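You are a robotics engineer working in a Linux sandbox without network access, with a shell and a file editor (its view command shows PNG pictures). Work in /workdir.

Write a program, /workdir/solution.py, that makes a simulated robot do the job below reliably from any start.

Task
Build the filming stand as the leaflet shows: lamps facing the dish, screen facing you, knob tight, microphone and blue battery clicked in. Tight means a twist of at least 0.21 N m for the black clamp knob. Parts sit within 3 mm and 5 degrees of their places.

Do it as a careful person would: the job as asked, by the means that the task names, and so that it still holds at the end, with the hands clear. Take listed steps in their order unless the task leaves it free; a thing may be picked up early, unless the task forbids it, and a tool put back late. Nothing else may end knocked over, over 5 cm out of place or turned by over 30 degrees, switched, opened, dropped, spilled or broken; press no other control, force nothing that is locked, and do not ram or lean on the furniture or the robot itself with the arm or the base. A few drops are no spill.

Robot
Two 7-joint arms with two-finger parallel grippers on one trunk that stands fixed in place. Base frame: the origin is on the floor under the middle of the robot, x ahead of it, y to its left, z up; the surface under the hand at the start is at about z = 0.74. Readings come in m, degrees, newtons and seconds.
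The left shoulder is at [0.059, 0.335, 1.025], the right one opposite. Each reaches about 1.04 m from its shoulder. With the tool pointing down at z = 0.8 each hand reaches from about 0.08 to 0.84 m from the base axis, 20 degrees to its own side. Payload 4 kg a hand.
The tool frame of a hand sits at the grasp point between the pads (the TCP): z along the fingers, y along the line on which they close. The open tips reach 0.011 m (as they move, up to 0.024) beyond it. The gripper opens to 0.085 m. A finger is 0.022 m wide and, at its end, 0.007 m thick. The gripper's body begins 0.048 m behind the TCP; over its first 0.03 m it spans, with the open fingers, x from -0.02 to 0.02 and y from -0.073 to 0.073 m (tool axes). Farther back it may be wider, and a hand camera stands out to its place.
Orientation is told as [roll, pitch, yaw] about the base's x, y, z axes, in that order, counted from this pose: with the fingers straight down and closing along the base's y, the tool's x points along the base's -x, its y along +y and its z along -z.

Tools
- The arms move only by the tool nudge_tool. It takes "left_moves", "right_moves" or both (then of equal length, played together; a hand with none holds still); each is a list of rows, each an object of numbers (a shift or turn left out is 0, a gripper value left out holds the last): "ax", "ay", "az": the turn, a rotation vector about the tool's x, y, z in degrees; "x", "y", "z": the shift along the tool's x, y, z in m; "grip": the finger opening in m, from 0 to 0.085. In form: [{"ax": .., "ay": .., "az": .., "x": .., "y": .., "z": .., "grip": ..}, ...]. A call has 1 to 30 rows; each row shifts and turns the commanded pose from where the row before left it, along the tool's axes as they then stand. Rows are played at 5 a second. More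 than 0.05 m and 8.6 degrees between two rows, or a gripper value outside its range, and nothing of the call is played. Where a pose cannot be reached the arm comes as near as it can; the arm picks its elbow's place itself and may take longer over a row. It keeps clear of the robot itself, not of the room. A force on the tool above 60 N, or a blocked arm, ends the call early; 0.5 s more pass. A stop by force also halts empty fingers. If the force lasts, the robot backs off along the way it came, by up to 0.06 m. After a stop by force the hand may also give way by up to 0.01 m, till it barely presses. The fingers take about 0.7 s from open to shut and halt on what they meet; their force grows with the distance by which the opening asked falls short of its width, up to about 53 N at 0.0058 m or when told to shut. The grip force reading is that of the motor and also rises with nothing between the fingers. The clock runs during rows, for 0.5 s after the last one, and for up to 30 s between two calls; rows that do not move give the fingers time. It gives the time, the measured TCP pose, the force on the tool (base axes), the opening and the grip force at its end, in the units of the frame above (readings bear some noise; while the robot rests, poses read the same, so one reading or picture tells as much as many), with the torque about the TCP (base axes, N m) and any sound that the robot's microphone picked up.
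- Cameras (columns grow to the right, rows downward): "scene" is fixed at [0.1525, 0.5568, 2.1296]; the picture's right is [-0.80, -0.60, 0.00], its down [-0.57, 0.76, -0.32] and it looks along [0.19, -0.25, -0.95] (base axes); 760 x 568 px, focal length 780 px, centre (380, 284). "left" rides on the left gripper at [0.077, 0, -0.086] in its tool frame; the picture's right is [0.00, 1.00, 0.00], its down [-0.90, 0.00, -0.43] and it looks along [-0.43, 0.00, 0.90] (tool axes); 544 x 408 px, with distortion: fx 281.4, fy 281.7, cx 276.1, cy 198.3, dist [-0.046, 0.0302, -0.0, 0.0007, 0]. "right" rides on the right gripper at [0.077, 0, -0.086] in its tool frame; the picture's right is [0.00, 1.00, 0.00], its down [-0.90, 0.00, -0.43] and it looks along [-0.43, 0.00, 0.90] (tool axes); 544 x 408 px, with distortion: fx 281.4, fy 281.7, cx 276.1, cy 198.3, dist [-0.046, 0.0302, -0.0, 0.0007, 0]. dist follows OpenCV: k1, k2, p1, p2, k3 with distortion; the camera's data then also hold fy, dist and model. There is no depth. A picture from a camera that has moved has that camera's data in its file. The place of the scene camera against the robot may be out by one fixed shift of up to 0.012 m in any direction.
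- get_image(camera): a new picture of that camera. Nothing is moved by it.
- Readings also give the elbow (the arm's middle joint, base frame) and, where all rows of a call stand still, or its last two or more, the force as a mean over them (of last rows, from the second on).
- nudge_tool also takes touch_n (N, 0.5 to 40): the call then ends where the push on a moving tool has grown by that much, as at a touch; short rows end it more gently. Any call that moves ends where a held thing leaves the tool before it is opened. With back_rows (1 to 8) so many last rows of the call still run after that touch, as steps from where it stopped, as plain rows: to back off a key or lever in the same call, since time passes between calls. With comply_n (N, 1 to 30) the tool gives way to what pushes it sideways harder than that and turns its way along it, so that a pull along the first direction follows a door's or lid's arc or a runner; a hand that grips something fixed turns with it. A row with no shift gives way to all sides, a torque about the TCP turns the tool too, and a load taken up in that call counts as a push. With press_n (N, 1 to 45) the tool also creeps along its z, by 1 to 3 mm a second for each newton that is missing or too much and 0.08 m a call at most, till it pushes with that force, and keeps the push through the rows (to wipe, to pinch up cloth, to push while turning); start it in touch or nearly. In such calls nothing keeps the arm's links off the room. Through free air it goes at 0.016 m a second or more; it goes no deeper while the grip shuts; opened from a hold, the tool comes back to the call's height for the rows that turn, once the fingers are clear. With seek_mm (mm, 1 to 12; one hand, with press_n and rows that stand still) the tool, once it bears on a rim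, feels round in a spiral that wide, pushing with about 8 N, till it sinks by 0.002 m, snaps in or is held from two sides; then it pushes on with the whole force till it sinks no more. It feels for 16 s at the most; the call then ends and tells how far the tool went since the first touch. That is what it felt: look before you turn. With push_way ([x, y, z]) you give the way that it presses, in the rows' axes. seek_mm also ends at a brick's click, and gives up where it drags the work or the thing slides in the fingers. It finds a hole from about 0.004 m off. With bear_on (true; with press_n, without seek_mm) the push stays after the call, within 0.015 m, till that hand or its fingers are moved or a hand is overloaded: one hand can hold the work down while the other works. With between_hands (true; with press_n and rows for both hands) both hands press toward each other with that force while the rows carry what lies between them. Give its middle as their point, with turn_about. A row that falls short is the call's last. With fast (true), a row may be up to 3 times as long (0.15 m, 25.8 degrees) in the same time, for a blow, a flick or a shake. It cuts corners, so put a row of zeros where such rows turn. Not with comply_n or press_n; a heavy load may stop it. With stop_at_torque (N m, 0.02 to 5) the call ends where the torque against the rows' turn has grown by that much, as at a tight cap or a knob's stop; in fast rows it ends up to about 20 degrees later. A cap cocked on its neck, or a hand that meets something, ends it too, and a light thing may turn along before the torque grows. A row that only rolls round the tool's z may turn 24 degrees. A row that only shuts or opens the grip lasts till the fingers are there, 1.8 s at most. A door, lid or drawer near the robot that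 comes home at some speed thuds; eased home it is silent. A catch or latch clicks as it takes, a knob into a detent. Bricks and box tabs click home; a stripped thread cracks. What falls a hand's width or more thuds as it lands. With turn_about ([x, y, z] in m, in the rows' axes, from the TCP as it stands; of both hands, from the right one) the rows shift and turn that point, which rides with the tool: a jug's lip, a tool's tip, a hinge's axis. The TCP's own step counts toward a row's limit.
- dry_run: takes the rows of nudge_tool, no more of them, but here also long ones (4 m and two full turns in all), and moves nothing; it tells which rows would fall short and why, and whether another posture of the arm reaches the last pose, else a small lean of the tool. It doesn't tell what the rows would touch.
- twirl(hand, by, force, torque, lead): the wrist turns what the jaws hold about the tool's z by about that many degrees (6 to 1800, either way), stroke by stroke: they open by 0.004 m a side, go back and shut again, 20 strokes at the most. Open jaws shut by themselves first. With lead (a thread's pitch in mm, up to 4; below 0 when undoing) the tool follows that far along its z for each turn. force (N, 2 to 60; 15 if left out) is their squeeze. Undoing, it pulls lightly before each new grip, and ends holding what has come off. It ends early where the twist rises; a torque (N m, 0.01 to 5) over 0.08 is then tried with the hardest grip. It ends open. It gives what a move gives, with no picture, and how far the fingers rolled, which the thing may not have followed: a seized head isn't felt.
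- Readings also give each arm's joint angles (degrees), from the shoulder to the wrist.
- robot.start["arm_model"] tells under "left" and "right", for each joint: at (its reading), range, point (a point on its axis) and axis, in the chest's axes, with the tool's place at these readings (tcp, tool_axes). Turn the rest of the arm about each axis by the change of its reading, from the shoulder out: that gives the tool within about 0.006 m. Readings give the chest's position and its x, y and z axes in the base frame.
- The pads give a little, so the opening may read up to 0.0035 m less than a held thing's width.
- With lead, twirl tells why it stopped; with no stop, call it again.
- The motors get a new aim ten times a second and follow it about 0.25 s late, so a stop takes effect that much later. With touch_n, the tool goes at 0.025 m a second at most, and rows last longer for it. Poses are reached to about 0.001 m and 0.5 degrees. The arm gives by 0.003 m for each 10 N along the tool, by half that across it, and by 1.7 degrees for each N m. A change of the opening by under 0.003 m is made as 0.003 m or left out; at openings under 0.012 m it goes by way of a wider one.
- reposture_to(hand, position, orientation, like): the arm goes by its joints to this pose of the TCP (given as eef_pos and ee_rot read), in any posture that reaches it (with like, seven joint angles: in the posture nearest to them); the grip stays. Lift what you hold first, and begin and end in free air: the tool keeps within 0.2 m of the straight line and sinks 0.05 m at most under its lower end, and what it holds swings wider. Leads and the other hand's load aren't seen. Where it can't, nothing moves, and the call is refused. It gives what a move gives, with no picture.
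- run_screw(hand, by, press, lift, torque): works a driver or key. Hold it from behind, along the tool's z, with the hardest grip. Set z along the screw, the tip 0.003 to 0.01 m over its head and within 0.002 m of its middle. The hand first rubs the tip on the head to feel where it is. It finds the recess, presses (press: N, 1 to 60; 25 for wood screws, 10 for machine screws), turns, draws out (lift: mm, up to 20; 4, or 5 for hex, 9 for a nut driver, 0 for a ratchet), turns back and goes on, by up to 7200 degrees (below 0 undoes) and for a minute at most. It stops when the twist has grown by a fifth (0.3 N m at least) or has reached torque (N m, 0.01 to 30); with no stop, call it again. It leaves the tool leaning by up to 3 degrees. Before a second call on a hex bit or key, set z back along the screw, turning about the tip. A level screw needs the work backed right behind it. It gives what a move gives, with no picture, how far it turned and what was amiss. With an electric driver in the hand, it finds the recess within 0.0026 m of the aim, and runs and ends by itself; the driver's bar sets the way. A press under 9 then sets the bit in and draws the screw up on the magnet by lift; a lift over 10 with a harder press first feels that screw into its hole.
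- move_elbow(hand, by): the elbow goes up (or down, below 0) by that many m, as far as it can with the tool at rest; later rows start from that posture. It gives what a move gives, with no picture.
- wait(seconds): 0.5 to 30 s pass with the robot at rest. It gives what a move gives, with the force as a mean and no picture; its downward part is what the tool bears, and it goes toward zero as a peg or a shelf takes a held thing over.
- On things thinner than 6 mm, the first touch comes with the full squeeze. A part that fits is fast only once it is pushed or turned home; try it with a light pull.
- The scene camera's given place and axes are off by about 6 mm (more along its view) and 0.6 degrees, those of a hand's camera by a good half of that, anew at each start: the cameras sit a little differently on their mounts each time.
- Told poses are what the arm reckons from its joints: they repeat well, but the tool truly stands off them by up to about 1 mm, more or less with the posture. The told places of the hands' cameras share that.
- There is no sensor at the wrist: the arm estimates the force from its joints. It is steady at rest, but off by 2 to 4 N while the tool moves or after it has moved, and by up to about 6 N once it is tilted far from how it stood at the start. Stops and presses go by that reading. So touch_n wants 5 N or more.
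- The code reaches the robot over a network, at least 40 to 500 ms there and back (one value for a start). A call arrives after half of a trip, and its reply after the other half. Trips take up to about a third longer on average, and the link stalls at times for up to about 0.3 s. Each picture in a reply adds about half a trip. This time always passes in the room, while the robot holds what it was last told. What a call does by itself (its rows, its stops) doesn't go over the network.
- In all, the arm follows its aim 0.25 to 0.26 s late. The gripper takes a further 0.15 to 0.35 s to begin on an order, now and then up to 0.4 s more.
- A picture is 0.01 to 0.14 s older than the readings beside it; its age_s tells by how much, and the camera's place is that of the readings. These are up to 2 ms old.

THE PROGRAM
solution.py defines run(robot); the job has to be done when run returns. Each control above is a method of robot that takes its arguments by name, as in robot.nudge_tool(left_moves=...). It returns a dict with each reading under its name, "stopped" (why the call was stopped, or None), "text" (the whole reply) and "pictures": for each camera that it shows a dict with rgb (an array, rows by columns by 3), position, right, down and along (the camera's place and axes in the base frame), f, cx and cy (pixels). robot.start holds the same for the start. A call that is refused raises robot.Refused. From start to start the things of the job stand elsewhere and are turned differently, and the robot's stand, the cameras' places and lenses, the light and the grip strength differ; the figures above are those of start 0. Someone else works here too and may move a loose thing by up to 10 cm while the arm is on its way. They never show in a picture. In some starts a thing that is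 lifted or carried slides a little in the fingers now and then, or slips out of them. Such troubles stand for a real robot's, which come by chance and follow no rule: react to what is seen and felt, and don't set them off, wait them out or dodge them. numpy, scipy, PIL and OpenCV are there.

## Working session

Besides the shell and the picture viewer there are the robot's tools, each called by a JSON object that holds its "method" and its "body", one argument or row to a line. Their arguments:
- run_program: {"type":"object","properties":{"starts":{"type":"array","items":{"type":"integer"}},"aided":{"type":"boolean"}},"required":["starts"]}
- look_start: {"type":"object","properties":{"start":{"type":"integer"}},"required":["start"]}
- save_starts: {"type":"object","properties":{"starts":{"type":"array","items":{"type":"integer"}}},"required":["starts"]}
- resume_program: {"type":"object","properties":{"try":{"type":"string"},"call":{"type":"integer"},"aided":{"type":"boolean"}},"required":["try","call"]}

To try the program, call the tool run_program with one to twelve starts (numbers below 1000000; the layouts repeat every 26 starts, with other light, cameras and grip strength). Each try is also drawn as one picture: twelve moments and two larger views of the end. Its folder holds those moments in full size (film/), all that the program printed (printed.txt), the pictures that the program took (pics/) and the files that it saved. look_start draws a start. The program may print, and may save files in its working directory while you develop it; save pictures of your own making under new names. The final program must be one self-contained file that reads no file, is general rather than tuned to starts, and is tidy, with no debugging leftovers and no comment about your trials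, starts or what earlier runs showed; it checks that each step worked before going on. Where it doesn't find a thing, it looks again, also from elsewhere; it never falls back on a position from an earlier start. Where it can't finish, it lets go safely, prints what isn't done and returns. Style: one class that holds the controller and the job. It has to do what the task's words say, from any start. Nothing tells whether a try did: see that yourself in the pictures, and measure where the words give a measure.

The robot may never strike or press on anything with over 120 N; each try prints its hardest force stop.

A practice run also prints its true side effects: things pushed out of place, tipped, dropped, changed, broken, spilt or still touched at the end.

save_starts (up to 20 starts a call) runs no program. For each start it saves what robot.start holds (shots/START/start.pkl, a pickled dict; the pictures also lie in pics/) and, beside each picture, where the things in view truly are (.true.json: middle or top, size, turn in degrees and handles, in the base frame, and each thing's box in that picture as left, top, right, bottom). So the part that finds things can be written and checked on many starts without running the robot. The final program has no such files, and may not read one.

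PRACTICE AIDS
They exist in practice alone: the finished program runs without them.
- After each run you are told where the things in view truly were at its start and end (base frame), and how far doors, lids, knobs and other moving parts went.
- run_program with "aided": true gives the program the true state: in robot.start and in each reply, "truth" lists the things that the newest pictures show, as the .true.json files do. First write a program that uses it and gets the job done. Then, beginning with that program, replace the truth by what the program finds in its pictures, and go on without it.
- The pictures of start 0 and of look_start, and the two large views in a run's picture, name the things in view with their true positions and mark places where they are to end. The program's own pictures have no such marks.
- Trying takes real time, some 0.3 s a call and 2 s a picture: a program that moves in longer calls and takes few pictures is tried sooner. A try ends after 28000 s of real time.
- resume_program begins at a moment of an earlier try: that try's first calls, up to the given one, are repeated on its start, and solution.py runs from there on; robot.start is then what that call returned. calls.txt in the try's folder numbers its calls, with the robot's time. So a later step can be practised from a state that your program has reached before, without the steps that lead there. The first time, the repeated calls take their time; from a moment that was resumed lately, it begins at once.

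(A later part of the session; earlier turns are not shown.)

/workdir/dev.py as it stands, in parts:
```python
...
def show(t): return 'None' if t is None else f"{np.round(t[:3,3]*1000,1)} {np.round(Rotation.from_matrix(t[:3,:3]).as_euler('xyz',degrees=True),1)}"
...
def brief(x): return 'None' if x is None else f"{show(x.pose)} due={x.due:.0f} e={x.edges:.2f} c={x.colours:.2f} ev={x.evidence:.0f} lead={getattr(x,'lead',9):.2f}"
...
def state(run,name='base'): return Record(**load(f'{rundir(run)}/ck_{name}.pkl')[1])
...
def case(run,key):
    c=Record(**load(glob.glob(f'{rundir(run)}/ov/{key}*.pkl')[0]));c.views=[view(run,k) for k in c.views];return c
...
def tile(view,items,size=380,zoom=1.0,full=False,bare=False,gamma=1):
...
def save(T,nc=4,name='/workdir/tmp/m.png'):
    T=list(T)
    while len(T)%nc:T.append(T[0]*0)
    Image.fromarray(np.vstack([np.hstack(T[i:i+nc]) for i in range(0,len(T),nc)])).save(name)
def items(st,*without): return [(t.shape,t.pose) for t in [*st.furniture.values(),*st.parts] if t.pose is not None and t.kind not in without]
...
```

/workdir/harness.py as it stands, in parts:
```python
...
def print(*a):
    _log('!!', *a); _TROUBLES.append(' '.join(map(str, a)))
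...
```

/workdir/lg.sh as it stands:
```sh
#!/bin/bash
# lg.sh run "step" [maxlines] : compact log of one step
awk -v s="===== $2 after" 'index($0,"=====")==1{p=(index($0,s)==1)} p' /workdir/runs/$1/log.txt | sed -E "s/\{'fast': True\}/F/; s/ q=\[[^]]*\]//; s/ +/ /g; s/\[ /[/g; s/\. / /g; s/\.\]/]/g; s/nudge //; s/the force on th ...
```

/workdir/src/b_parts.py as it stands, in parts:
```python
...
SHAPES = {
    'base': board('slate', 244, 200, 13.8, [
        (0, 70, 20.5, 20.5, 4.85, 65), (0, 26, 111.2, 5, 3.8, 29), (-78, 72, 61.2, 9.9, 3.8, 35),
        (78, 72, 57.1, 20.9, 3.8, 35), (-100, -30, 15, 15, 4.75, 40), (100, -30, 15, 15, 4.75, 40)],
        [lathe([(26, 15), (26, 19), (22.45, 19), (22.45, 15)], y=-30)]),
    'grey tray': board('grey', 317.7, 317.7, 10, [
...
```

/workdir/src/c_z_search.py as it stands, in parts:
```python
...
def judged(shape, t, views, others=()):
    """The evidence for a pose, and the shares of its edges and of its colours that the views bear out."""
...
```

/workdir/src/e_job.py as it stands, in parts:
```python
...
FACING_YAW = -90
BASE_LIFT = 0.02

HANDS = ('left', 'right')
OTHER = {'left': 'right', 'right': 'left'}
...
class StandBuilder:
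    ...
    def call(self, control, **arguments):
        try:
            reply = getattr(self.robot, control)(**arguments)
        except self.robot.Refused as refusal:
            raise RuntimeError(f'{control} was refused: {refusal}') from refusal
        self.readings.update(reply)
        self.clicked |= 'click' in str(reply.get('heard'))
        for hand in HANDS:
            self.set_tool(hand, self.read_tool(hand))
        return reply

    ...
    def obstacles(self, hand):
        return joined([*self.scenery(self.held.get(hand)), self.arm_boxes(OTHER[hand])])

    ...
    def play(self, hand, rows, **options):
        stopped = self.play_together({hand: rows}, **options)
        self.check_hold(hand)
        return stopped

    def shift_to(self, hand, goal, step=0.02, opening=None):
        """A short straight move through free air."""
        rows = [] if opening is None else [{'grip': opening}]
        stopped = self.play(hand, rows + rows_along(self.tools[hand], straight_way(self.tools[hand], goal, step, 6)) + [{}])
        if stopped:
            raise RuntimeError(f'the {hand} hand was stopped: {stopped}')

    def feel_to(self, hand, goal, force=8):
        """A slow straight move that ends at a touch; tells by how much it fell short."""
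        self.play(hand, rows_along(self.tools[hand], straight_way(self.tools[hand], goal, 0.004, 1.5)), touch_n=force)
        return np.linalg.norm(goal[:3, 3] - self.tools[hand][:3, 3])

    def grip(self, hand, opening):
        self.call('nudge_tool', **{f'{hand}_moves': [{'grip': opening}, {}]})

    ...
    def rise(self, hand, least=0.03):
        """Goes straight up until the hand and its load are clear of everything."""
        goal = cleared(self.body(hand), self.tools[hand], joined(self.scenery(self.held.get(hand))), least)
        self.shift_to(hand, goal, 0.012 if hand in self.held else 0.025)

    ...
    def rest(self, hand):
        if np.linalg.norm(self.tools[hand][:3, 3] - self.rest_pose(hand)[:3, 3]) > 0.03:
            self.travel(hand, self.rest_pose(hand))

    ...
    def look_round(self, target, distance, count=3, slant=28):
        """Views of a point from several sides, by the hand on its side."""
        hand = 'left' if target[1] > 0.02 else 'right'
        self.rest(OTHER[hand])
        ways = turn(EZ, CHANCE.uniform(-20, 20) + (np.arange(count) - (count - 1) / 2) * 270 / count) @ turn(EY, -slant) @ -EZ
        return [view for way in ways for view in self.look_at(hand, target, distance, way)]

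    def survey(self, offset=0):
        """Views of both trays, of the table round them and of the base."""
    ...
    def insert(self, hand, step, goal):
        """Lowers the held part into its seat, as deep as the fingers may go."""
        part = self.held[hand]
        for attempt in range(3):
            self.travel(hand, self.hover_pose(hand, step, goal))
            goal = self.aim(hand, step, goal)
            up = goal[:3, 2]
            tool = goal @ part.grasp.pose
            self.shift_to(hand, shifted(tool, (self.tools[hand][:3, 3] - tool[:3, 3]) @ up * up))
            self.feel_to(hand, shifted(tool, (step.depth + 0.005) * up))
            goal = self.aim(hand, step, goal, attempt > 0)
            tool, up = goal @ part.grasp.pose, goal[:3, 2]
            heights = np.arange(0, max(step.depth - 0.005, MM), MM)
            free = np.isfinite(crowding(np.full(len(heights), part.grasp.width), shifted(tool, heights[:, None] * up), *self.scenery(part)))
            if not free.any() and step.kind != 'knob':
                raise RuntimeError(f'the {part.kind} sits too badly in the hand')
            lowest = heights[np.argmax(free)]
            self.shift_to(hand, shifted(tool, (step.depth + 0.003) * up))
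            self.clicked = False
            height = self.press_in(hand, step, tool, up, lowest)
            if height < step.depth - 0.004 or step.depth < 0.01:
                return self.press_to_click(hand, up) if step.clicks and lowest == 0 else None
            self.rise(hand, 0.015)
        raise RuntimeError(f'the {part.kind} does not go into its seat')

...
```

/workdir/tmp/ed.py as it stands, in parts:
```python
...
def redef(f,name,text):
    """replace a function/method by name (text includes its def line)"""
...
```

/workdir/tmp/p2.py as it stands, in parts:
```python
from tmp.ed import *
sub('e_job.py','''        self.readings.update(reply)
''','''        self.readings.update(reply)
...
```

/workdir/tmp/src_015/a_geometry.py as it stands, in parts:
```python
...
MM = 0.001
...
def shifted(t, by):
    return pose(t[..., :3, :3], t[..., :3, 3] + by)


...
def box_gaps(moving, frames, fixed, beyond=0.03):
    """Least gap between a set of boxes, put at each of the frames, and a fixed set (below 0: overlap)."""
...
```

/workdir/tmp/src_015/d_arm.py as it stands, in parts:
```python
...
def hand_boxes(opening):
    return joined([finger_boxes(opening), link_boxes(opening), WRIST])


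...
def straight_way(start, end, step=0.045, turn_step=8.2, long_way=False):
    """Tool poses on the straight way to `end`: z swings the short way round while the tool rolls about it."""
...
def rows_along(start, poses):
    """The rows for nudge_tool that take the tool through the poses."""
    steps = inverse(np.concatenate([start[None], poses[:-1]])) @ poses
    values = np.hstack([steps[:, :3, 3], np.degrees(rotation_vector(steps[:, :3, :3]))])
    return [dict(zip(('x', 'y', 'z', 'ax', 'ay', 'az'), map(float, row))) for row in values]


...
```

```bash
cd /workdir && cat src/c_vision.py
```

```text
# ---------------------------------------------------------------------------------------------
# Pictures, and fitting the models to their edges.
# ---------------------------------------------------------------------------------------------

def camera_pose(picture):
    axes = np.stack([picture['right'], picture['down'], picture['along']], 1)
    return pose(Rotation.from_matrix(axes).as_matrix(), picture['position'])


def oriented_distances(image):
    """For each of eight edge directions, every pixel's distance to such an edge, in eighths of a pixel."""
    smooth = np.log(cv2.GaussianBlur(image, (0, 0), 0.7) + 45)
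    dx, dy = cv2.Sobel(smooth, -1, 1, 0), cv2.Sobel(smooth, -1, 0, 1)
    channel = np.argmax(dx * dx + dy * dy, -1)[..., None]
    dx, dy = [np.take_along_axis(d, channel, -1)[..., 0] for d in (dx, dy)]
    edges = cv2.Canny((dx * 1000).astype(np.int16), (dy * 1000).astype(np.int16), 90, 170, L2gradient=True) > 0
    direction = np.arctan2(dx, -dy) * 8 / np.pi
    near = [edges & (np.abs((direction - k + 4) % 8 - 4) < 1) for k in range(8)]
    return np.stack([np.minimum(8 * cv2.distanceTransform((~mask).astype(np.uint8), cv2.DIST_L2, 5), 255) for mask in near]).astype(np.uint8)


def colour_tones(image):
    """Every pixel's hue, saturation and value as one index, with the table's wood brought to a set brightness."""
    hue, _, value = cv2.split(cv2.cvtColor(image, cv2.COLOR_RGB2HSV))
    saturation = (value - image.min(-1)) / (value + 15)
    wood = value[(hue > 20) & (hue < 34) & (saturation > 0.31) & (saturation < 0.46)]
    gain = np.clip(150 / np.median(wood), 0.75, 1.25) if len(wood) > 3000 else 1
    levels = [(hue * 64 / 360).astype(int) % 64, (saturation * 32).astype(int), np.minimum(value * gain / 8, 31).astype(int)]
    return np.ravel_multi_index(levels, (64, 32, 32)).astype(np.uint16)


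CELL = 4


def cell_rays(view):
    """For each cell of a few pixels, the point at unit depth that it looks at."""
    pixels = (np.indices(view.size[::-1] // CELL)[::-1].transpose(1, 2, 0) + 0.5) * CELL
    matrix = np.array([[view.focal[0], 0, view.centre[0]], [0, view.focal[1], view.centre[1]], [0, 0, 1]])
    flat = cv2.undistortPoints(pixels.reshape(-1, 1, 2), matrix, view.dist).reshape(pixels.shape)
    return apply(view.camera, np.dstack([flat, np.ones(flat.shape[:2])]))


def blind_depths(view):
    """For each cell, the depth at which a hand blocks the sight."""
    rays = cell_rays(view)
    shares = box_entries(view.blinds, view.camera[:3, 3], rays.reshape(-1, 3), -1 * MM)
    return shares.reshape(rays.shape[:2]).astype(np.float32)


def make_view(picture, hand, tool, blinds, correction=np.eye(4)):
    """A picture with its camera; `told` is the camera's place as the robot gives it, blinds are the hands."""
    image = cv2.GaussianBlur(np.ascontiguousarray(picture['rgb']).astype(np.float32), (0, 0), 0.6)
    told = camera_pose(picture)
    view = Record(image=image, told=told, camera=told @ correction, hand=hand, tool=tool, blinds=blinds,
                  focal=np.array([picture['f'], picture.get('fy', picture['f'])]),
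                  centre=np.array([picture['cx'], picture['cy']]) - 0.5,
                  dist=np.array(picture.get('dist', [0] * 5), float), size=np.array(image.shape[1::-1]),
                  distances=oriented_distances(image), tones=colour_tones(image))
    view.blind_depths = blind_depths(view)
    return view


def project(view, points):
    """Pixels of points, and their depths."""
    local = (points - view.camera[:3, 3]) @ view.camera[:3, :3]
    depth = local[..., 2]
    x, y = np.moveaxis(np.clip(local[..., :2] / np.maximum(depth, 1e-3)[..., None], -2, 2), -1, 0)
    k1, k2, p1, p2, k3 = view.dist
    r2 = x * x + y * y
    gain = 1 + r2 * (k1 + r2 * (k2 + r2 * k3))
    bent = np.stack([x * gain + 2 * p1 * x * y + p2 * (r2 + 2 * x * x),
                     y * gain + 2 * p2 * x * y + p1 * (r2 + 2 * y * y)], -1)
    return bent * view.focal + view.centre, depth


def in_picture(view, pixels, depth, border=3):
    return (depth > 0.02) & ((pixels > border) & (pixels < view.size - 1 - border)).all(-1)


def sampled(image, pixels):
    """Values of an image at an (n, m, 2) array of pixels."""
    pixels = pixels.astype(np.float32)
    return cv2.remap(image, pixels[..., 0], pixels[..., 1], cv2.INTER_LINEAR, borderMode=cv2.BORDER_REPLICATE)


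def facing_weights(shape, eye):
    """How well each edge sample should show from an eye (or eyes) given in the shape's frame."""
    sight = unit(eye[..., None, :] - shape.points)
    a, b = np.sum(sight * shape.normals[0], -1), np.sum(sight * shape.normals[1], -1)
    high, low = np.maximum(a, b), np.minimum(a, b)
    ridge = np.where(high > 0.03, np.where(np.abs(low) < 0.1, 0.5, 1.0), 0)
    return np.choose(shape.kinds, [ridge, 0.3 * (low > 0.15), 1.0 * (high * low < 0), 1.0 * (low > 0.15)])


def hidden(view, points, others):
    """Whether the hand or other things, given as (shape, pose), hide each point."""
    eye = view.camera[:3, 3]
    out = boxes_hide(view.blinds, eye, points, 0)
    if len(points):
        middle = points.mean(0)
        way, spread = middle - eye, np.linalg.norm(points - middle, axis=1).max()
        for shape, t in others:
            offset = apply(t, shape.middle) - eye
            nearest = np.clip(offset @ way / (way @ way), 0, 1) * way
            if np.linalg.norm(offset - nearest) < shape.radius + spread:
                out |= shape_hides(shape, t, eye, points)
    return out


def visible_edges(view, shape, t, others=()):
    """Indices and weights of the edge samples that a view shows."""
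    eye = view.camera[:3, 3]
    weights = facing_weights(shape, apply(inverse(t), eye))
    index = np.nonzero(weights)[0]
    points = apply(t, shape.points[index])
    keep = in_picture(view, *project(view, points))
    index, points = index[keep], points[keep]
    index = index[~hidden(view, points, [(shape, t), *others])]
    return index, weights[index]


def edge_frames(view, points, tangents):
    """Pixels of edge points, the edge's direction and normal there, and pixels per metre along it."""
    pixels = project(view, points)[0]
    step = project(view, points + tangents * 1e-4)[0] - pixels
    along = unit(step)
    return pixels, along, along[..., ::-1] * (-1, 1), np.linalg.norm(step, axis=-1) / 1e-4


def edge_offsets(view, pixels, along, normal, reach, rising):
    """Distance along the normal to the likeliest edge in the picture, and how distinct that is (0 to 1)."""
    steps = np.arange(-np.ceil(reach) - 1.5, np.ceil(reach) + 1.6, 0.5)
    line = pixels[:, None] + steps[:, None] * normal[:, None]
    profile = sum(sampled(view.image, line + side * along[:, None]) for side in (-1.2, 0, 1.2)) / 3
    change = profile[:, 2:] - profile[:, :-2]
    slope = np.linalg.norm(change, axis=-1) * np.where(change.sum(-1) * rising[:, None] < 0, 0.1, 1)
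    level = profile[:, 1:-1].mean(-1)
    before, here, after = slope[:, :-2], slope[:, 1:-1], slope[:, 2:]
    contrast = (here / (0.05 * level[:, 1:-1] + 3.5)) ** 2
    strength = np.where((here >= before) & (here > after), contrast / (1 + contrast), 0)
    places = steps[2:-2] + 0.25 * (before - after) / np.minimum(before - 2 * here + after, -1e-6)
    best = np.argmax(strength * (1 + 0.1 * np.log1p(contrast)) / (1 + (places / reach * 1.5) ** 2), axis=1)
    rows = np.arange(len(best))
    return np.where(strength[rows, best] > 0, places[rows, best], reach), strength[rows, best]


def direction_bins(along):
    return np.round(np.arctan2(along[..., 1], along[..., 0]) * 8 / np.pi).astype(int) % 8


def closeness(spread):
    """A table that turns stored edge distances into scores."""
    return np.exp(-0.5 * (np.arange(256) / 8 / spread) ** 2).astype(np.float32)


def picture_shift(view, shape, t, seen, reach):
    """The shift in the picture that lays the seen edge samples best on its edges."""
    index, weights = [a[::len(a) // 300 + 1] for a in seen]
    pixels, along, _, scale = edge_frames(view, apply(t, shape.points[index]), shape.tangents[index] @ t[:3, :3].T)
    shifts = np.array(list(itertools.product(range(-reach, reach + 1), repeat=2)))
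    x, y = np.clip(pixels.round().astype(int) + shifts[:, None], 0, view.size - 1).transpose(2, 0, 1)
    scores = closeness(1.2)[view.distances[direction_bins(along), y, x]] @ (weights * scale * shape.lengths[index])
    return shifts[np.argmax(scores * (1 - 0.05 * np.sum(shifts ** 2, 1) / reach ** 2))]


def edge_terms(view, shape, t, seen, reach, shift=(0, 0)):
    """For the seen edge samples: world points, gradient of their offset, offset, distinctness and length."""
    index, weights = seen
    points = apply(t, shape.points[index])
    pixels, along, normal, scale = edge_frames(view, points, shape.tangents[index] @ t[:3, :3].T)
    gradient = np.sum((project(view, points + np.eye(3)[:, None] * 1e-5)[0] - pixels) * normal, -1).T / 1e-5
    rising = np.sum(gradient * (shape.lit[index] @ t[:3, :3].T), 1)
    offsets, strength = edge_offsets(view, pixels + shift, along, normal, reach, rising)
    lengths = weights * scale * shape.lengths[index]
    return Record(points=points, gradient=gradient, offsets=offsets + normal @ shift, strength=strength, lengths=lengths,
                  weights=np.minimum(lengths / 4, 1) * strength / (1 + (offsets / (0.3 * reach)) ** 2) ** 2)


def motion_rows(terms, about):
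    return np.hstack([np.cross(terms.points - about, terms.gradient), terms.gradient])


def spreads(tilt, yaw, across, height, axes=np.eye(3)):
    """The weight matrix of a belief about a pose, from its spreads in degrees and millimetres."""
    frame = np.kron(np.eye(2), axes)
    return frame @ np.diag(np.r_[np.radians([tilt, tilt, yaw]), np.array([across, across, height]) * MM] ** -2) @ frame.T


STANDING = spreads(0.02, 10, 20, 0.02)
FREE = spreads(10, 10, 10, 10)
VIEW_ERROR = spreads(0.03, 0.03, 0.35, 0.35)


def view_equations(rows, camera_rows, terms):
    """Normal equations of one view, allowing for the small error in its camera's place."""
    weighted = np.hstack([rows, camera_rows]).T * np.concatenate([e.weights for e in terms])
    matrix, vector = weighted @ np.hstack([rows, camera_rows]), weighted @ np.concatenate([e.offsets for e in terms])
    gain = matrix[:-6, -6:] @ np.linalg.inv(matrix[-6:, -6:] + VIEW_ERROR)
    return matrix[:-6, :-6] - gain @ matrix[-6:, :-6], vector[:-6] - gain @ vector[-6:]


def fitted(shape, t, views, others=(), belief=FREE, slide=0, reaches=(4, 3, 3, 2, 2), about=None):
    """The pose near t that lays the shape's edges on those in the views; it may first slide by some pixels."""
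    about, moved = apply(t, shape.middle) if about is None else about, np.zeros(6)
    for k, reach in enumerate(reaches):
        if k % 3 == 0:
            seen = [visible_edges(view, shape, t, others) for view in views]
        matrix, vector = belief.copy(), -belief @ moved
        for view, edges in zip(views, seen):
            if len(edges[0]) > 5:
                shift = picture_shift(view, shape, t, edges, slide) if slide and not k else (0, 0)
                terms = edge_terms(view, shape, t, edges, reach, shift)
                more = view_equations(motion_rows(terms, about), motion_rows(terms, view.camera[:3, 3]), [terms])
                matrix, vector = matrix + more[0], vector + more[1]
        change = np.linalg.solve(matrix, vector)
        t, about, moved = twisted(t, change, about), about + change[3:], moved + change
    return t


def calibrate(views, things, mounts, others=(), slides=(12, 6, 3, 0, 0, 0, 0)):
    """Adjusts the corrections of the cameras' mounts together with the poses of things that stand on the table."""
    beliefs = [STANDING] * len(things) + [spreads(0.7, 0.7, 5, 5)] * len(mounts)
    size, hands = 6 * len(beliefs), list(mounts)
    for slide in slides:
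        matrix, vector = np.zeros((size, size)), np.zeros(size)
        for k, belief in enumerate(beliefs):
            matrix[6 * k:6 * k + 6, 6 * k:6 * k + 6] = belief
        for k, hand in enumerate(hands, len(things)):
            vector[6 * k:6 * k + 6] = -beliefs[k] @ np.r_[rotation_vector(mounts[hand][:3, :3]), mounts[hand][:3, 3]]
        for view in views:
            view.camera = view.told @ mounts[view.hand]
            rows, camera_rows, terms, slot = [], [], [], 6 * (len(things) + hands.index(view.hand))
            for k, thing in enumerate(things):
                seen = visible_edges(view, thing.shape, thing.pose, others)
                if len(seen[0]) > 80:
                    shift = picture_shift(view, thing.shape, thing.pose, seen, slide) if slide else (0, 0)
                    terms.append(edge_terms(view, thing.shape, thing.pose, seen, 3 if slide else 2, shift))
                    camera_rows.append(-motion_rows(terms[-1], view.camera[:3, 3]) @ np.kron(np.eye(2), view.camera[:3, :3]))
                    rows.append(np.zeros((len(seen[0]), size)))
                    rows[-1][:, 6 * k:6 * k + 6] = motion_rows(terms[-1], thing.pose[:3, 3])
                    rows[-1][:, slot:slot + 6] = camera_rows[-1]
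            if terms:
                more = view_equations(np.vstack(rows), np.vstack(camera_rows), terms)
                matrix, vector = matrix + more[0], vector + more[1]
        changes = np.linalg.solve(matrix, vector).reshape(-1, 6)
        for thing, change in zip(things, changes):
            thing.pose = twisted(thing.pose, change, thing.pose[:3, 3])
        for hand, change in zip(hands, changes[len(things):]):
            mounts[hand] = mounts[hand] @ twisted(np.eye(4), change, np.zeros(3))
    for view in views:
        view.camera = view.told @ mounts[view.hand]


def edge_match(shape, t, views, others=()):
    """The length in pixels of the shape's edges that the views should show, and of those that they do show."""
    due = found = 0
    for view in views:
        seen = visible_edges(view, shape, t, others)
        if len(seen[0]):
            terms = edge_terms(view, shape, t, seen, 2)
            due += terms.lengths.sum()
            found += terms.lengths @ (terms.strength * np.exp(-0.5 * (terms.offsets / 0.8) ** 2))
    return due, found
```

```bash
cd /workdir && cat tmp/sim.py; W=170 ./lg.sh 016_start61 'base' 22; grep -h -B2 "heard: snap" runs/016_*/log.txt | sed -E 's/ q=\[[^]]*\]//; s/ +/ /g' | cut -c1-150 | grep snap
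```

```text
"""kinematic dry run of the job from survey checkpoints: python tmp/sim.py run..."""
from dev import *
import traceback
def stub(shape,t,*a,**k): return Record(pose=t,edges=.7,colours=.8,due=900,evidence=500,moved=0,lead=1)
import dev;dev.refitted=stub
class Dry(StandBuilder):
    def __init__(s,st): vars(s).update(vars(st));s.clicked=False;[setattr(p,'jammed',False) for p in s.parts];s.want=0;s.clock=0;s.notes=[];s.calls=0
    def call(s,control,**k):
        s.calls+=1;s.clicked=True;s.readings['stopped']=None;s.readings['heard']='click'
        if control=='twirl': s.readings['stopped']='torque asked';s.readings[k['hand']+'_width']=.047
        if control=='reposture_to':
            h=k['hand'];T=pose(tool_rotation(k['orientation'][2]),k['position']);q=np.array(k['like'],float)
            for _ in range(20): q,_=joint_step(s.arms[h],q,T)
            s.readings[h+'_joint angles']=q;s.set_tool(h,T);s.notes.append('REPOSTURE');s.clock+=8
        if control=='move_elbow':
            h=k['hand'];q=s.joints(h);T=s.tools[h]
            for _ in range(30):
                q=q-np.array([0,0,np.clip(q[2],-3,3),0,0,0,0])
                for _ in range(2): q,_=joint_step(s.arms[h],q,T)
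            s.readings[h+'_joint angles']=q;s.clock+=2
        for h in HANDS:
            rows=k.get(h+'_moves',[]);T=s.tools[h];q=s.joints(h);s.clock+=len(rows)*.2+.4
            for w in rows:
                T=T@pose(Rotation.from_rotvec(np.radians([w.get(a,0) for a in('ax','ay','az')])).as_matrix(),[w.get(a,0) for a in'xyz'])
                for _ in range(3): q,e=joint_step(s.arms[h],q,T)
                if e>.004 or (q<s.arms[h].limits[0]).any() or (q>s.arms[h].limits[1]).any(): s.notes.append('SHORT')
                if 'grip' in w: s.readings[h+'_width']=max(w['grip'],s.want)
            s.readings[h+'_joint angles']=q;s.set_tool(h,T)
        return s.readings
    def shut_on(s,hand,kind,grasp):
        s.want=grasp.width;super().shut_on(hand,kind,grasp);s.want=0
    def carry_base(s,plan):
        s.notes.append(' '.join(show(g.pose) for g in plan.holds.values())+' to '+show(plan.way[-1]));super().carry_base(plan)
    def look(s,hand): return None
    def see_seated(s,hand,part,step):
        part.pose=nearest_alike(part.shape,s.seat_of(step),part.pose);part.doubtful=False;return 0
    def find_base_again(s): s.built['base'].doubtful=False
    def find_again(s,part):
        if part.pose is None: raise RuntimeError('missing')
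        part.doubtful=False
    def put_down(s,hand,goal):
        part=s.held[hand];s.travel(hand,cleared(s.body(hand),goal@part.grasp.pose,joined(s.scenery(part))));s.shift_to(hand,goal@part.grasp.pose);s.let_go(hand);s.rise(hand,.05);s.notes.append('aside '+part.kind)
    def fetch(s,part,plan):
        g=plan.second or plan.grasp;tilt=lambda t:int(angle_between(t[:3,2],-EZ))
        s.notes.append(f"{plan.hand[0]}{'>' if plan.second else ''} c{plan.cost:.0f} t{tilt(plan.start@plan.grasp.pose)}/{tilt(plan.goal@g.pose)}{' EDGE' if g.edgewise else ''}");return super().fetch(part,plan)
    def persist(s,name,action,kind=None):
        t=time.time();s.notes=[]
        try: super().persist(name,action,kind)
        finally: s.out.append(f"{name}[{time.time()-t:.0f}s {' '.join(dict.fromkeys(s.notes))}]")
if __name__=='__main__':
  for r in sys.argv[1:]:
    b=Dry(state(r));b.find_everything=lambda:None;b.out=[];print('==',r)
    for p in b.parts:
        if p.pose is None:
            c=[t['centre'] for t in truths(int(r.split('start')[-1])) if t['kind']==p.kind][0];p.pose=pose(position=np.array(c)-p.shape.middle);p.doubtful=False
    try: b.run()
    except Exception: print(traceback.format_exc()[-400:])
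    print(' '.join(b.out),f'clock {b.clock:.0f} calls {b.calls}',flush=True)
===== base after call 65 real=301
> place_base
 > plan_base [0.6 0.07] -92.1339
 < plan_base cpu=1.9 .
 > carry_base .
 #66 r n=12 F p=[409.5 -455.8 1070.1] r=[0 0 -90] F=[0.9 0.1 0.9] w=85.2 
 > reach_round left base@[699.2 79.2 740.1][0 0 2.1] grasp([-15.1 70 57.1][180 -15 0] w=30 c=0.5)
 #67 l n=11 F p=[679 147.9 826.1] r=[0 15 -178] F=[1.7 0.9 0.9] w=85.2 
 ~ 0068_001_reach_round_base d=[0.7 0.7 0 ][0 0 0] due=3253 e=0.81 c=0.91
 #69 l n=3 p=[681.3 148 827.4] r=[0 15 -178] F=[0.9 0.7 0.3] w=52.3 
 #70 l n=8 {t8} p=[681 148.1 797.5] r=[0 15 -178] F=[0.9 0.3 0.3] w=52.3 
 > reach_round right base@[698.5 78.4 740.1][0 0 2.2] grasp([85.1 -30 42.7][180 -30 0] w=24 c=0.5)
 > unwind right
 #71 r n=3 F p=[409.6 -455.5 1070 ] r=[0 0 -90] F=[-1.6 0.8 0.3] w=85.2 
 #72 repos r n=0 {'position': [0.41, 0.46, 1.07], 'orientation': [0, 0, -90], 'like': [-22, 9, 0, 88, 0, 83, 118]} p=[410.2 -456.2 1070.3] r=[0 0 -90] F=[0.3 0.3 0.3] w=8
!! base: there is no way for the right hand
> free_hand left
 #73 l n=3 p=[680.3 147.7 842.7] r=[0 15 -177] F=[0.9 0.7 -1 ] w=52.3 
> free_hand right
> find_base_again
 #74 l n=2 p=[680.4 147.7 842.7] r=[0 15 -177] F=[0.8 0.5 -1 ] w=85.2 
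 #75 l n=5 F p=[647.4 181.1 980.2] r=[25 5 -166] F=[2.5 0.4 0.8] w=85.2 
 #390 t=806 nudge l n=8 {'press_n': 32, 'push_way': [0.02, -0.0, 1.0]} p=[652.3 131. 985.2] r=[-1. -1. 12.] F=[-2. 3.3 31.7] w=18.2 g=53 heard: snap
```

```bash
cd /workdir && grep -h "heard: snap" runs/016_*/log.txt | sed -E 's/ q=\[[^]]*\]//; s/ +/ /g' | cut -c1-150
cat > tmp/e4.py <<'EOF'
from tmp.ed import *
f='e_job.py'
sub(f,"self.clicked |= 'click' in str(reply.get('heard'))","self.clicked |= any(sound in str(reply.get('heard')) for sound in ('click', 'snap'))")
redef(f,'shift_to','''
    def shift_to(self, hand, goal, step=0.02, opening=None):
        """A short straight move through free air; a hand that starts from a push may need a second go."""
        rows = [] if opening is None else [{'grip': opening}]
        for _ in range(2):
            stopped = self.play(hand, rows + rows_along(self.tools[hand], straight_way(self.tools[hand], goal, step, 6)) + [{}])
            short = np.linalg.norm(goal[:3, 3] - self.tools[hand][:3, 3])
            if stopped or short < 0.004:
                break
        if stopped or short > 0.008:
            raise RuntimeError(f'the {hand} hand did not arrive: {stopped or "it fell short"}')
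''')
redef(f,'press_to_click','''
    def bear_down(self, hand, up, force):
        """Moves the hand's aim by as much as the arm gives, so that it comes to push with about this force."""
        tool = self.tools[hand]
        more = (force - up @ self.readings[f'{hand}_wrist_force']) * GIVE * (1 + (up @ tool[:3, 2]) ** 2) / 2
        self.play(hand, rows_along(tool, straight_way(tool, shifted(tool, -more * up), 0.002)) + [{}] * 3)

    def press_to_click(self, hand, up):
        """Pushes ever harder until a click is heard or the hand sinks too far, and eases off."""
        start = self.tools[hand][:3, 3]
        for force in (18, 26, 34, 42, 49, 51):
            if not self.clicked and (start - self.tools[hand][:3, 3]) @ up < 0.007:
                self.bear_down(hand, up, force)
        self.bear_down(hand, up, 3)
''')
sub(f,"BASE_LIFT = 0.02\n","BASE_LIFT = 0.02\nGIVE = 0.3 * MM  # of the arm along the tool, for each newton\n")
sub(f,"""            self.rest(OTHER[hand])
            self.grip(hand, 0)
            route""","""            self.rest(OTHER[hand])
            if box_gaps(hand_boxes(0), self.tools[hand], self.obstacles(hand))[0] < 0.01:
                self.rise(hand)
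            self.grip(hand, 0)
            route""")
EOF
python tmp/e4.py; W=170 ./lg.sh 016_start70 'reflector card' 48
```

```text
 #390 t=806 nudge l n=8 {'press_n': 32, 'push_way': [0.02, -0.0, 1.0]} p=[652.3 131. 985.2] r=[-1. -1. 12.] F=[-2. 3.3 31.7] w=18.2 g=53 heard: snap
 #551 t=1272 nudge l n=8 {'press_n': 20, 'push_way': [0.26, -0.01, 0.97]} p=[590.6 -21.4 982.9] r=[ 0. -16. -91.] F=[-0.2 2.7 19.5] w=17.6 g=55 heard:
 #381 t=812 nudge r n=8 {'press_n': 20, 'push_way': [-0.7, 0.0, 0.71]} p=[613.2 20.9 965.7] r=[ -0. 46. 178.] F=[-0.6 -1.6 19.4] w=17.5 g=44 heard: sn
===== reflector card after call 114 real=417
> plan_transfer card@[618.4 416.2 750.2][0 0.2 -90.1]
< plan_transfer cpu=0.5 plan(cost=0.3 left grasp([10.7 0 73 ][180 0 0] w=4 c=0.2) second=None)
#115 r n=9 F p=[410.4 -500.2 1070.9] r=[0 0 -90] F=[-1.3 2.9 0.5] w=85.3 
#116 move_ r n=0 {'by': 0.3} p=[411.1 -500.5 1070.9] r=[0 0 -90] F=[0.5 3.8 0.1] w=85.3 right hand out of reach, approached as far as the arm can: row 1
> reach_round left card@[618.4 416.2 750.2][0 0.2 -90.1] grasp([10.7 0 73 ][180 0 0] w=4 c=0.2)
 #117 l n=2 p=[411 560.9 1069.9] r=[0 0 90] F=[0.9 0.7 0.8] w=85.3 
 #118 l n=9 F p=[618.2 404.9 898.1] r=[0 0 90] F=[0.1 -1.4 0.2] w=85.3 
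 #119 move_ l n=0 {'by': 0.3} p=[618.7 404.3 898.5] r=[0 0 90] F=[0.2 -2.3 0.3] w=85.3 left hand out of reach, approached as far as the arm can: row 1
 ~ 0120_004_reach_round_card d=[0.2 0.6 0 ][0 0 0] due=195 e=0.70 c=0.83
 #121 l n=3 p=[617.9 405.5 898.2] r=[0 0 90] F=[0 -2.2 0.1] w=26.5 
 #122 l n=19 {t8} p=[618.1 405.9 823.3] r=[0 0 90] F=[0.2 -1.9 0.2] w=26.5 
#123 l n=2 p=[618.2 405.9 823.4] r=[0 0 90] F=[0.2 -2 0 ] w=4.1 
#124 l n=4 p=[617.8 406.5 853.5] r=[0 0 90] F=[0.5 0.8 -1.6] w=4.1 
> insert left reflector card [558.6 17.2 755 ][0 0 -91.8]
 #125 l n=19 p=[559.6 51.9 856.9] r=[0 0 88] F=[0.4 0.4 0.9] w=4.1 
 ~ 0126_005_see_held_card d=[0.9 0.1 0 ][0 0.7 0.2] due=245 e=0.49 c=0.73
 ~ 0126_006_see_stand_base d=[-1.3 1 0 ][0 0 0] due=2671 e=0.70 c=0.75
 #127 l n=4 p=[559.8 7.9 857.4] r=[0 0 89] F=[0.1 -1.2 -1.6] w=4.1 
 #128 l n=3 {t8} p=[559.5 8.4 847.2] r=[0 -1 88] F=[0.9 0.7 0.6] w=4.1 
 ~ 0129_007_see_held_card d=[0.8 0.1 0.1][0.1 0.5 0.1] due=244 e=0.50 c=0.70
 ~ 0129_008_see_stand_base d=[0.1 0.1 0 ][0 0 0] due=2864 e=0.69 c=0.69
 #130 l n=2 p=[559.5 8.6 846.1] r=[0 -1 88] F=[0.4 0 1.6] w=4.1 
 > press_in left reflector card [559.5 8.6 828.1][180 1.1 -91.6] [0 0 1] 0.0000
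 #131 l n=5 {t6} p=[559.6 8.9 846.1] r=[0 -1 88] F=[0.4 0.3 0.4] w=4.1 STOP stopped in row 3 (left hand): touch; the commanded pose now lies on the row's line, as far alo
 #132 l n=1 {'press_n': 10, 'seek_mm': 3, 'push_way': [0.02, 0.0, 1.0]} p=[560.2 8.1 835.1] r=[0 -4 88] F=[0.5 -1.7 0.7] w=4.1 STOP stopped in row 1 (left hand): it sank 
 #133 l n=3 {t10} p=[560.5 7.1 834.2] r=[0 -4 88] F=[0.5 -1.3 0.2] w=4.1 STOP stopped in row 3 (left hand): touch; the commanded pose now lies on the row's line, as far a
 < press_in cpu=0.0 0.0061
#134 l n=2 p=[559.8 7.9 834.3] r=[0 -4 88] F=[0.6 -1.3 0.9] w=26.0 
#135 l n=4 p=[560.2 7.9 883.8] r=[0 -4 88] F=[0.7 -1.1 -1.6] w=26.0 
> see_seated left card@[560.3 20.7 761.7][0.5 2.9 -92.1] reflector card
 #136 l n=2 p=[560.2 8 883.5] r=[0 -4 88] F=[0.7 -1.1 -1.5] w=85.3 
 ~ 0137_009_see_stand_base d=[0.1 0 0 ][0 0 0] due=3044 e=0.69 c=0.78
 ~ 0137_010_seated_card d=[0 0.1 0 ][0.6 0.3 0.3] due=211 e=0.32 c=0.32
 #138 l n=11 F p=[411.4 560.9 1069.9] r=[0 0 90] F=[0.7 -1.3 -2.2] w=85.3 
 #139 r n=11 F p=[531.1 32.7 942.4] r=[12 -10 -120] F=[0.3 2.5 0.7] w=85.3 
 #141 r n=5 F p=[444.6 -8 889.9] r=[25 35 -135] F=[0.4 0.6 1 ] w=85.3 
 #143 r n=5 F p=[533.3 -97.4 890.6] r=[-25 35 -135] F=[0.9 1.8 -1.2] w=85.3 
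 ~ 0144_011_seated_card d=[0.1 0.1 8.7][0.7 0.1 0.2] due=953 e=0.46 c=0.84
< see_seated cpu=0.6 0.0087
> push_home card@[559.6 18.5 763.7][0.7 0.1 -91.7] reflector card
 #145 r n=2 p=[533.3 -97.4 890.6] r=[-25 35 -135] F=[-1 1.8 -1.1] w=0.0 
 #146 r n=2 p=[533.3 -97.4 890.6] r=[-25 35 -135] F=[-1 2 -1.1] w=0.0 
 #147 r n=2 p=[533.3 -97.4 890.6] r=[-25 35 -135] F=[-1 2 0.9] w=0.0 
 #148 r n=2 p=[533.3 -97.4 890.6] r=[-25 35 -135] F=[0.9 2 -1.1] w=0.0 
 #149 r n=2 p=[533.3 -97.4 890.6] r=[-25 35 -135] F=[0.9 1.9 0.9] w=0.0 
 #150 r n=2 p=[533.3 -97.4 890.6] r=[-25 35 -135] F=[-1 1.8 -1 ] w=0.0 
 #151 r n=2 p=[533.3 -97.4 890.6] r=[-25 35 -135] F=[-1.1 1.9 -1.1] w=0.0 
```

```bash
cd /workdir && cat > tmp/stats.py <<'EOF'
"""insertion statistics per step: python tmp/stats.py NNN [NNN]"""
import sys,re,glob,collections
S=collections.OrderedDict()
for n in sys.argv[1:]:
  for d in sorted(glob.glob(f'/workdir/runs/{n}_start*')):
    for blk in open(d+'/log.txt').read().split('===== ')[1:]:
        name=blk.split(' after')[0]; s=S.setdefault(name,collections.Counter()); s['n']+=1
        for k,p in dict(seek='seek_mm',tries='> press_in',push='> push_home',across='> look_across',passed='> pass_over',aside='> set_aside',again='> find_again',trouble='!! '+name,repost=' repos ').items(): s[k]+=blk.count(p)
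for k,s in S.items(): print(f'{k:20s}',' '.join(f'{a}={b}' for a,b in s.items() if b))
EOF
python tmp/stats.py 016; python - <<'EOF'
from dev import *
r='016_start70';st=state(r,'reflector_card');c=case(r,'0144_011')
print(show(c.t),show(c.pose))
T=[tile(v,[(c.shape,p)]+[k for k in c.known if k[0] is SHAPES['base']],size=400,zoom=0.9) for p in (c.t,c.pose) for v in c.views]
save(T,3)
for p in (c.t,c.pose): print(brief(judged(c.shape,p,c.views,c.known)))
EOF
```

```text
base                 n=11 trouble=37 repost=37
reflector card       n=5 seek=2 tries=5 push=7 trouble=6 repost=1
dish                 n=4 tries=4
monitor              n=4 seek=1 tries=4
power bank           n=4 seek=1 tries=4 passed=1 again=1
left stalk           n=4 seek=2 tries=4
right stalk          n=4 tries=4
left lamp            n=4 tries=3 again=6 trouble=6
right lamp           n=3 tries=3
left diffuser        n=3 tries=3
right diffuser       n=3 tries=3
left lamp battery    n=3 tries=4 again=1 trouble=1
right lamp battery   n=3 tries=4 passed=2 again=2 trouble=2
column               n=3 seek=1 tries=3
boom                 n=3 tries=3 again=1 trouble=1
knob                 n=3 tries=3
microphone           n=3 tries=3 push=11 passed=2 again=6 trouble=18
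[559.7  18.4 755. ] [  0.   -0.  -91.9] [559.6  18.5 763.7] [ -0.7   0.1 -91.7]
[559.7  18.4 755. ] [  0.   -0.  -91.9] due=920 e=0.28 c=0.88 ev=30 lead=9.00
[559.6  18.5 763.7] [ -0.7   0.1 -91.7] due=953 e=0.46 c=0.84 ev=176 lead=9.00
```

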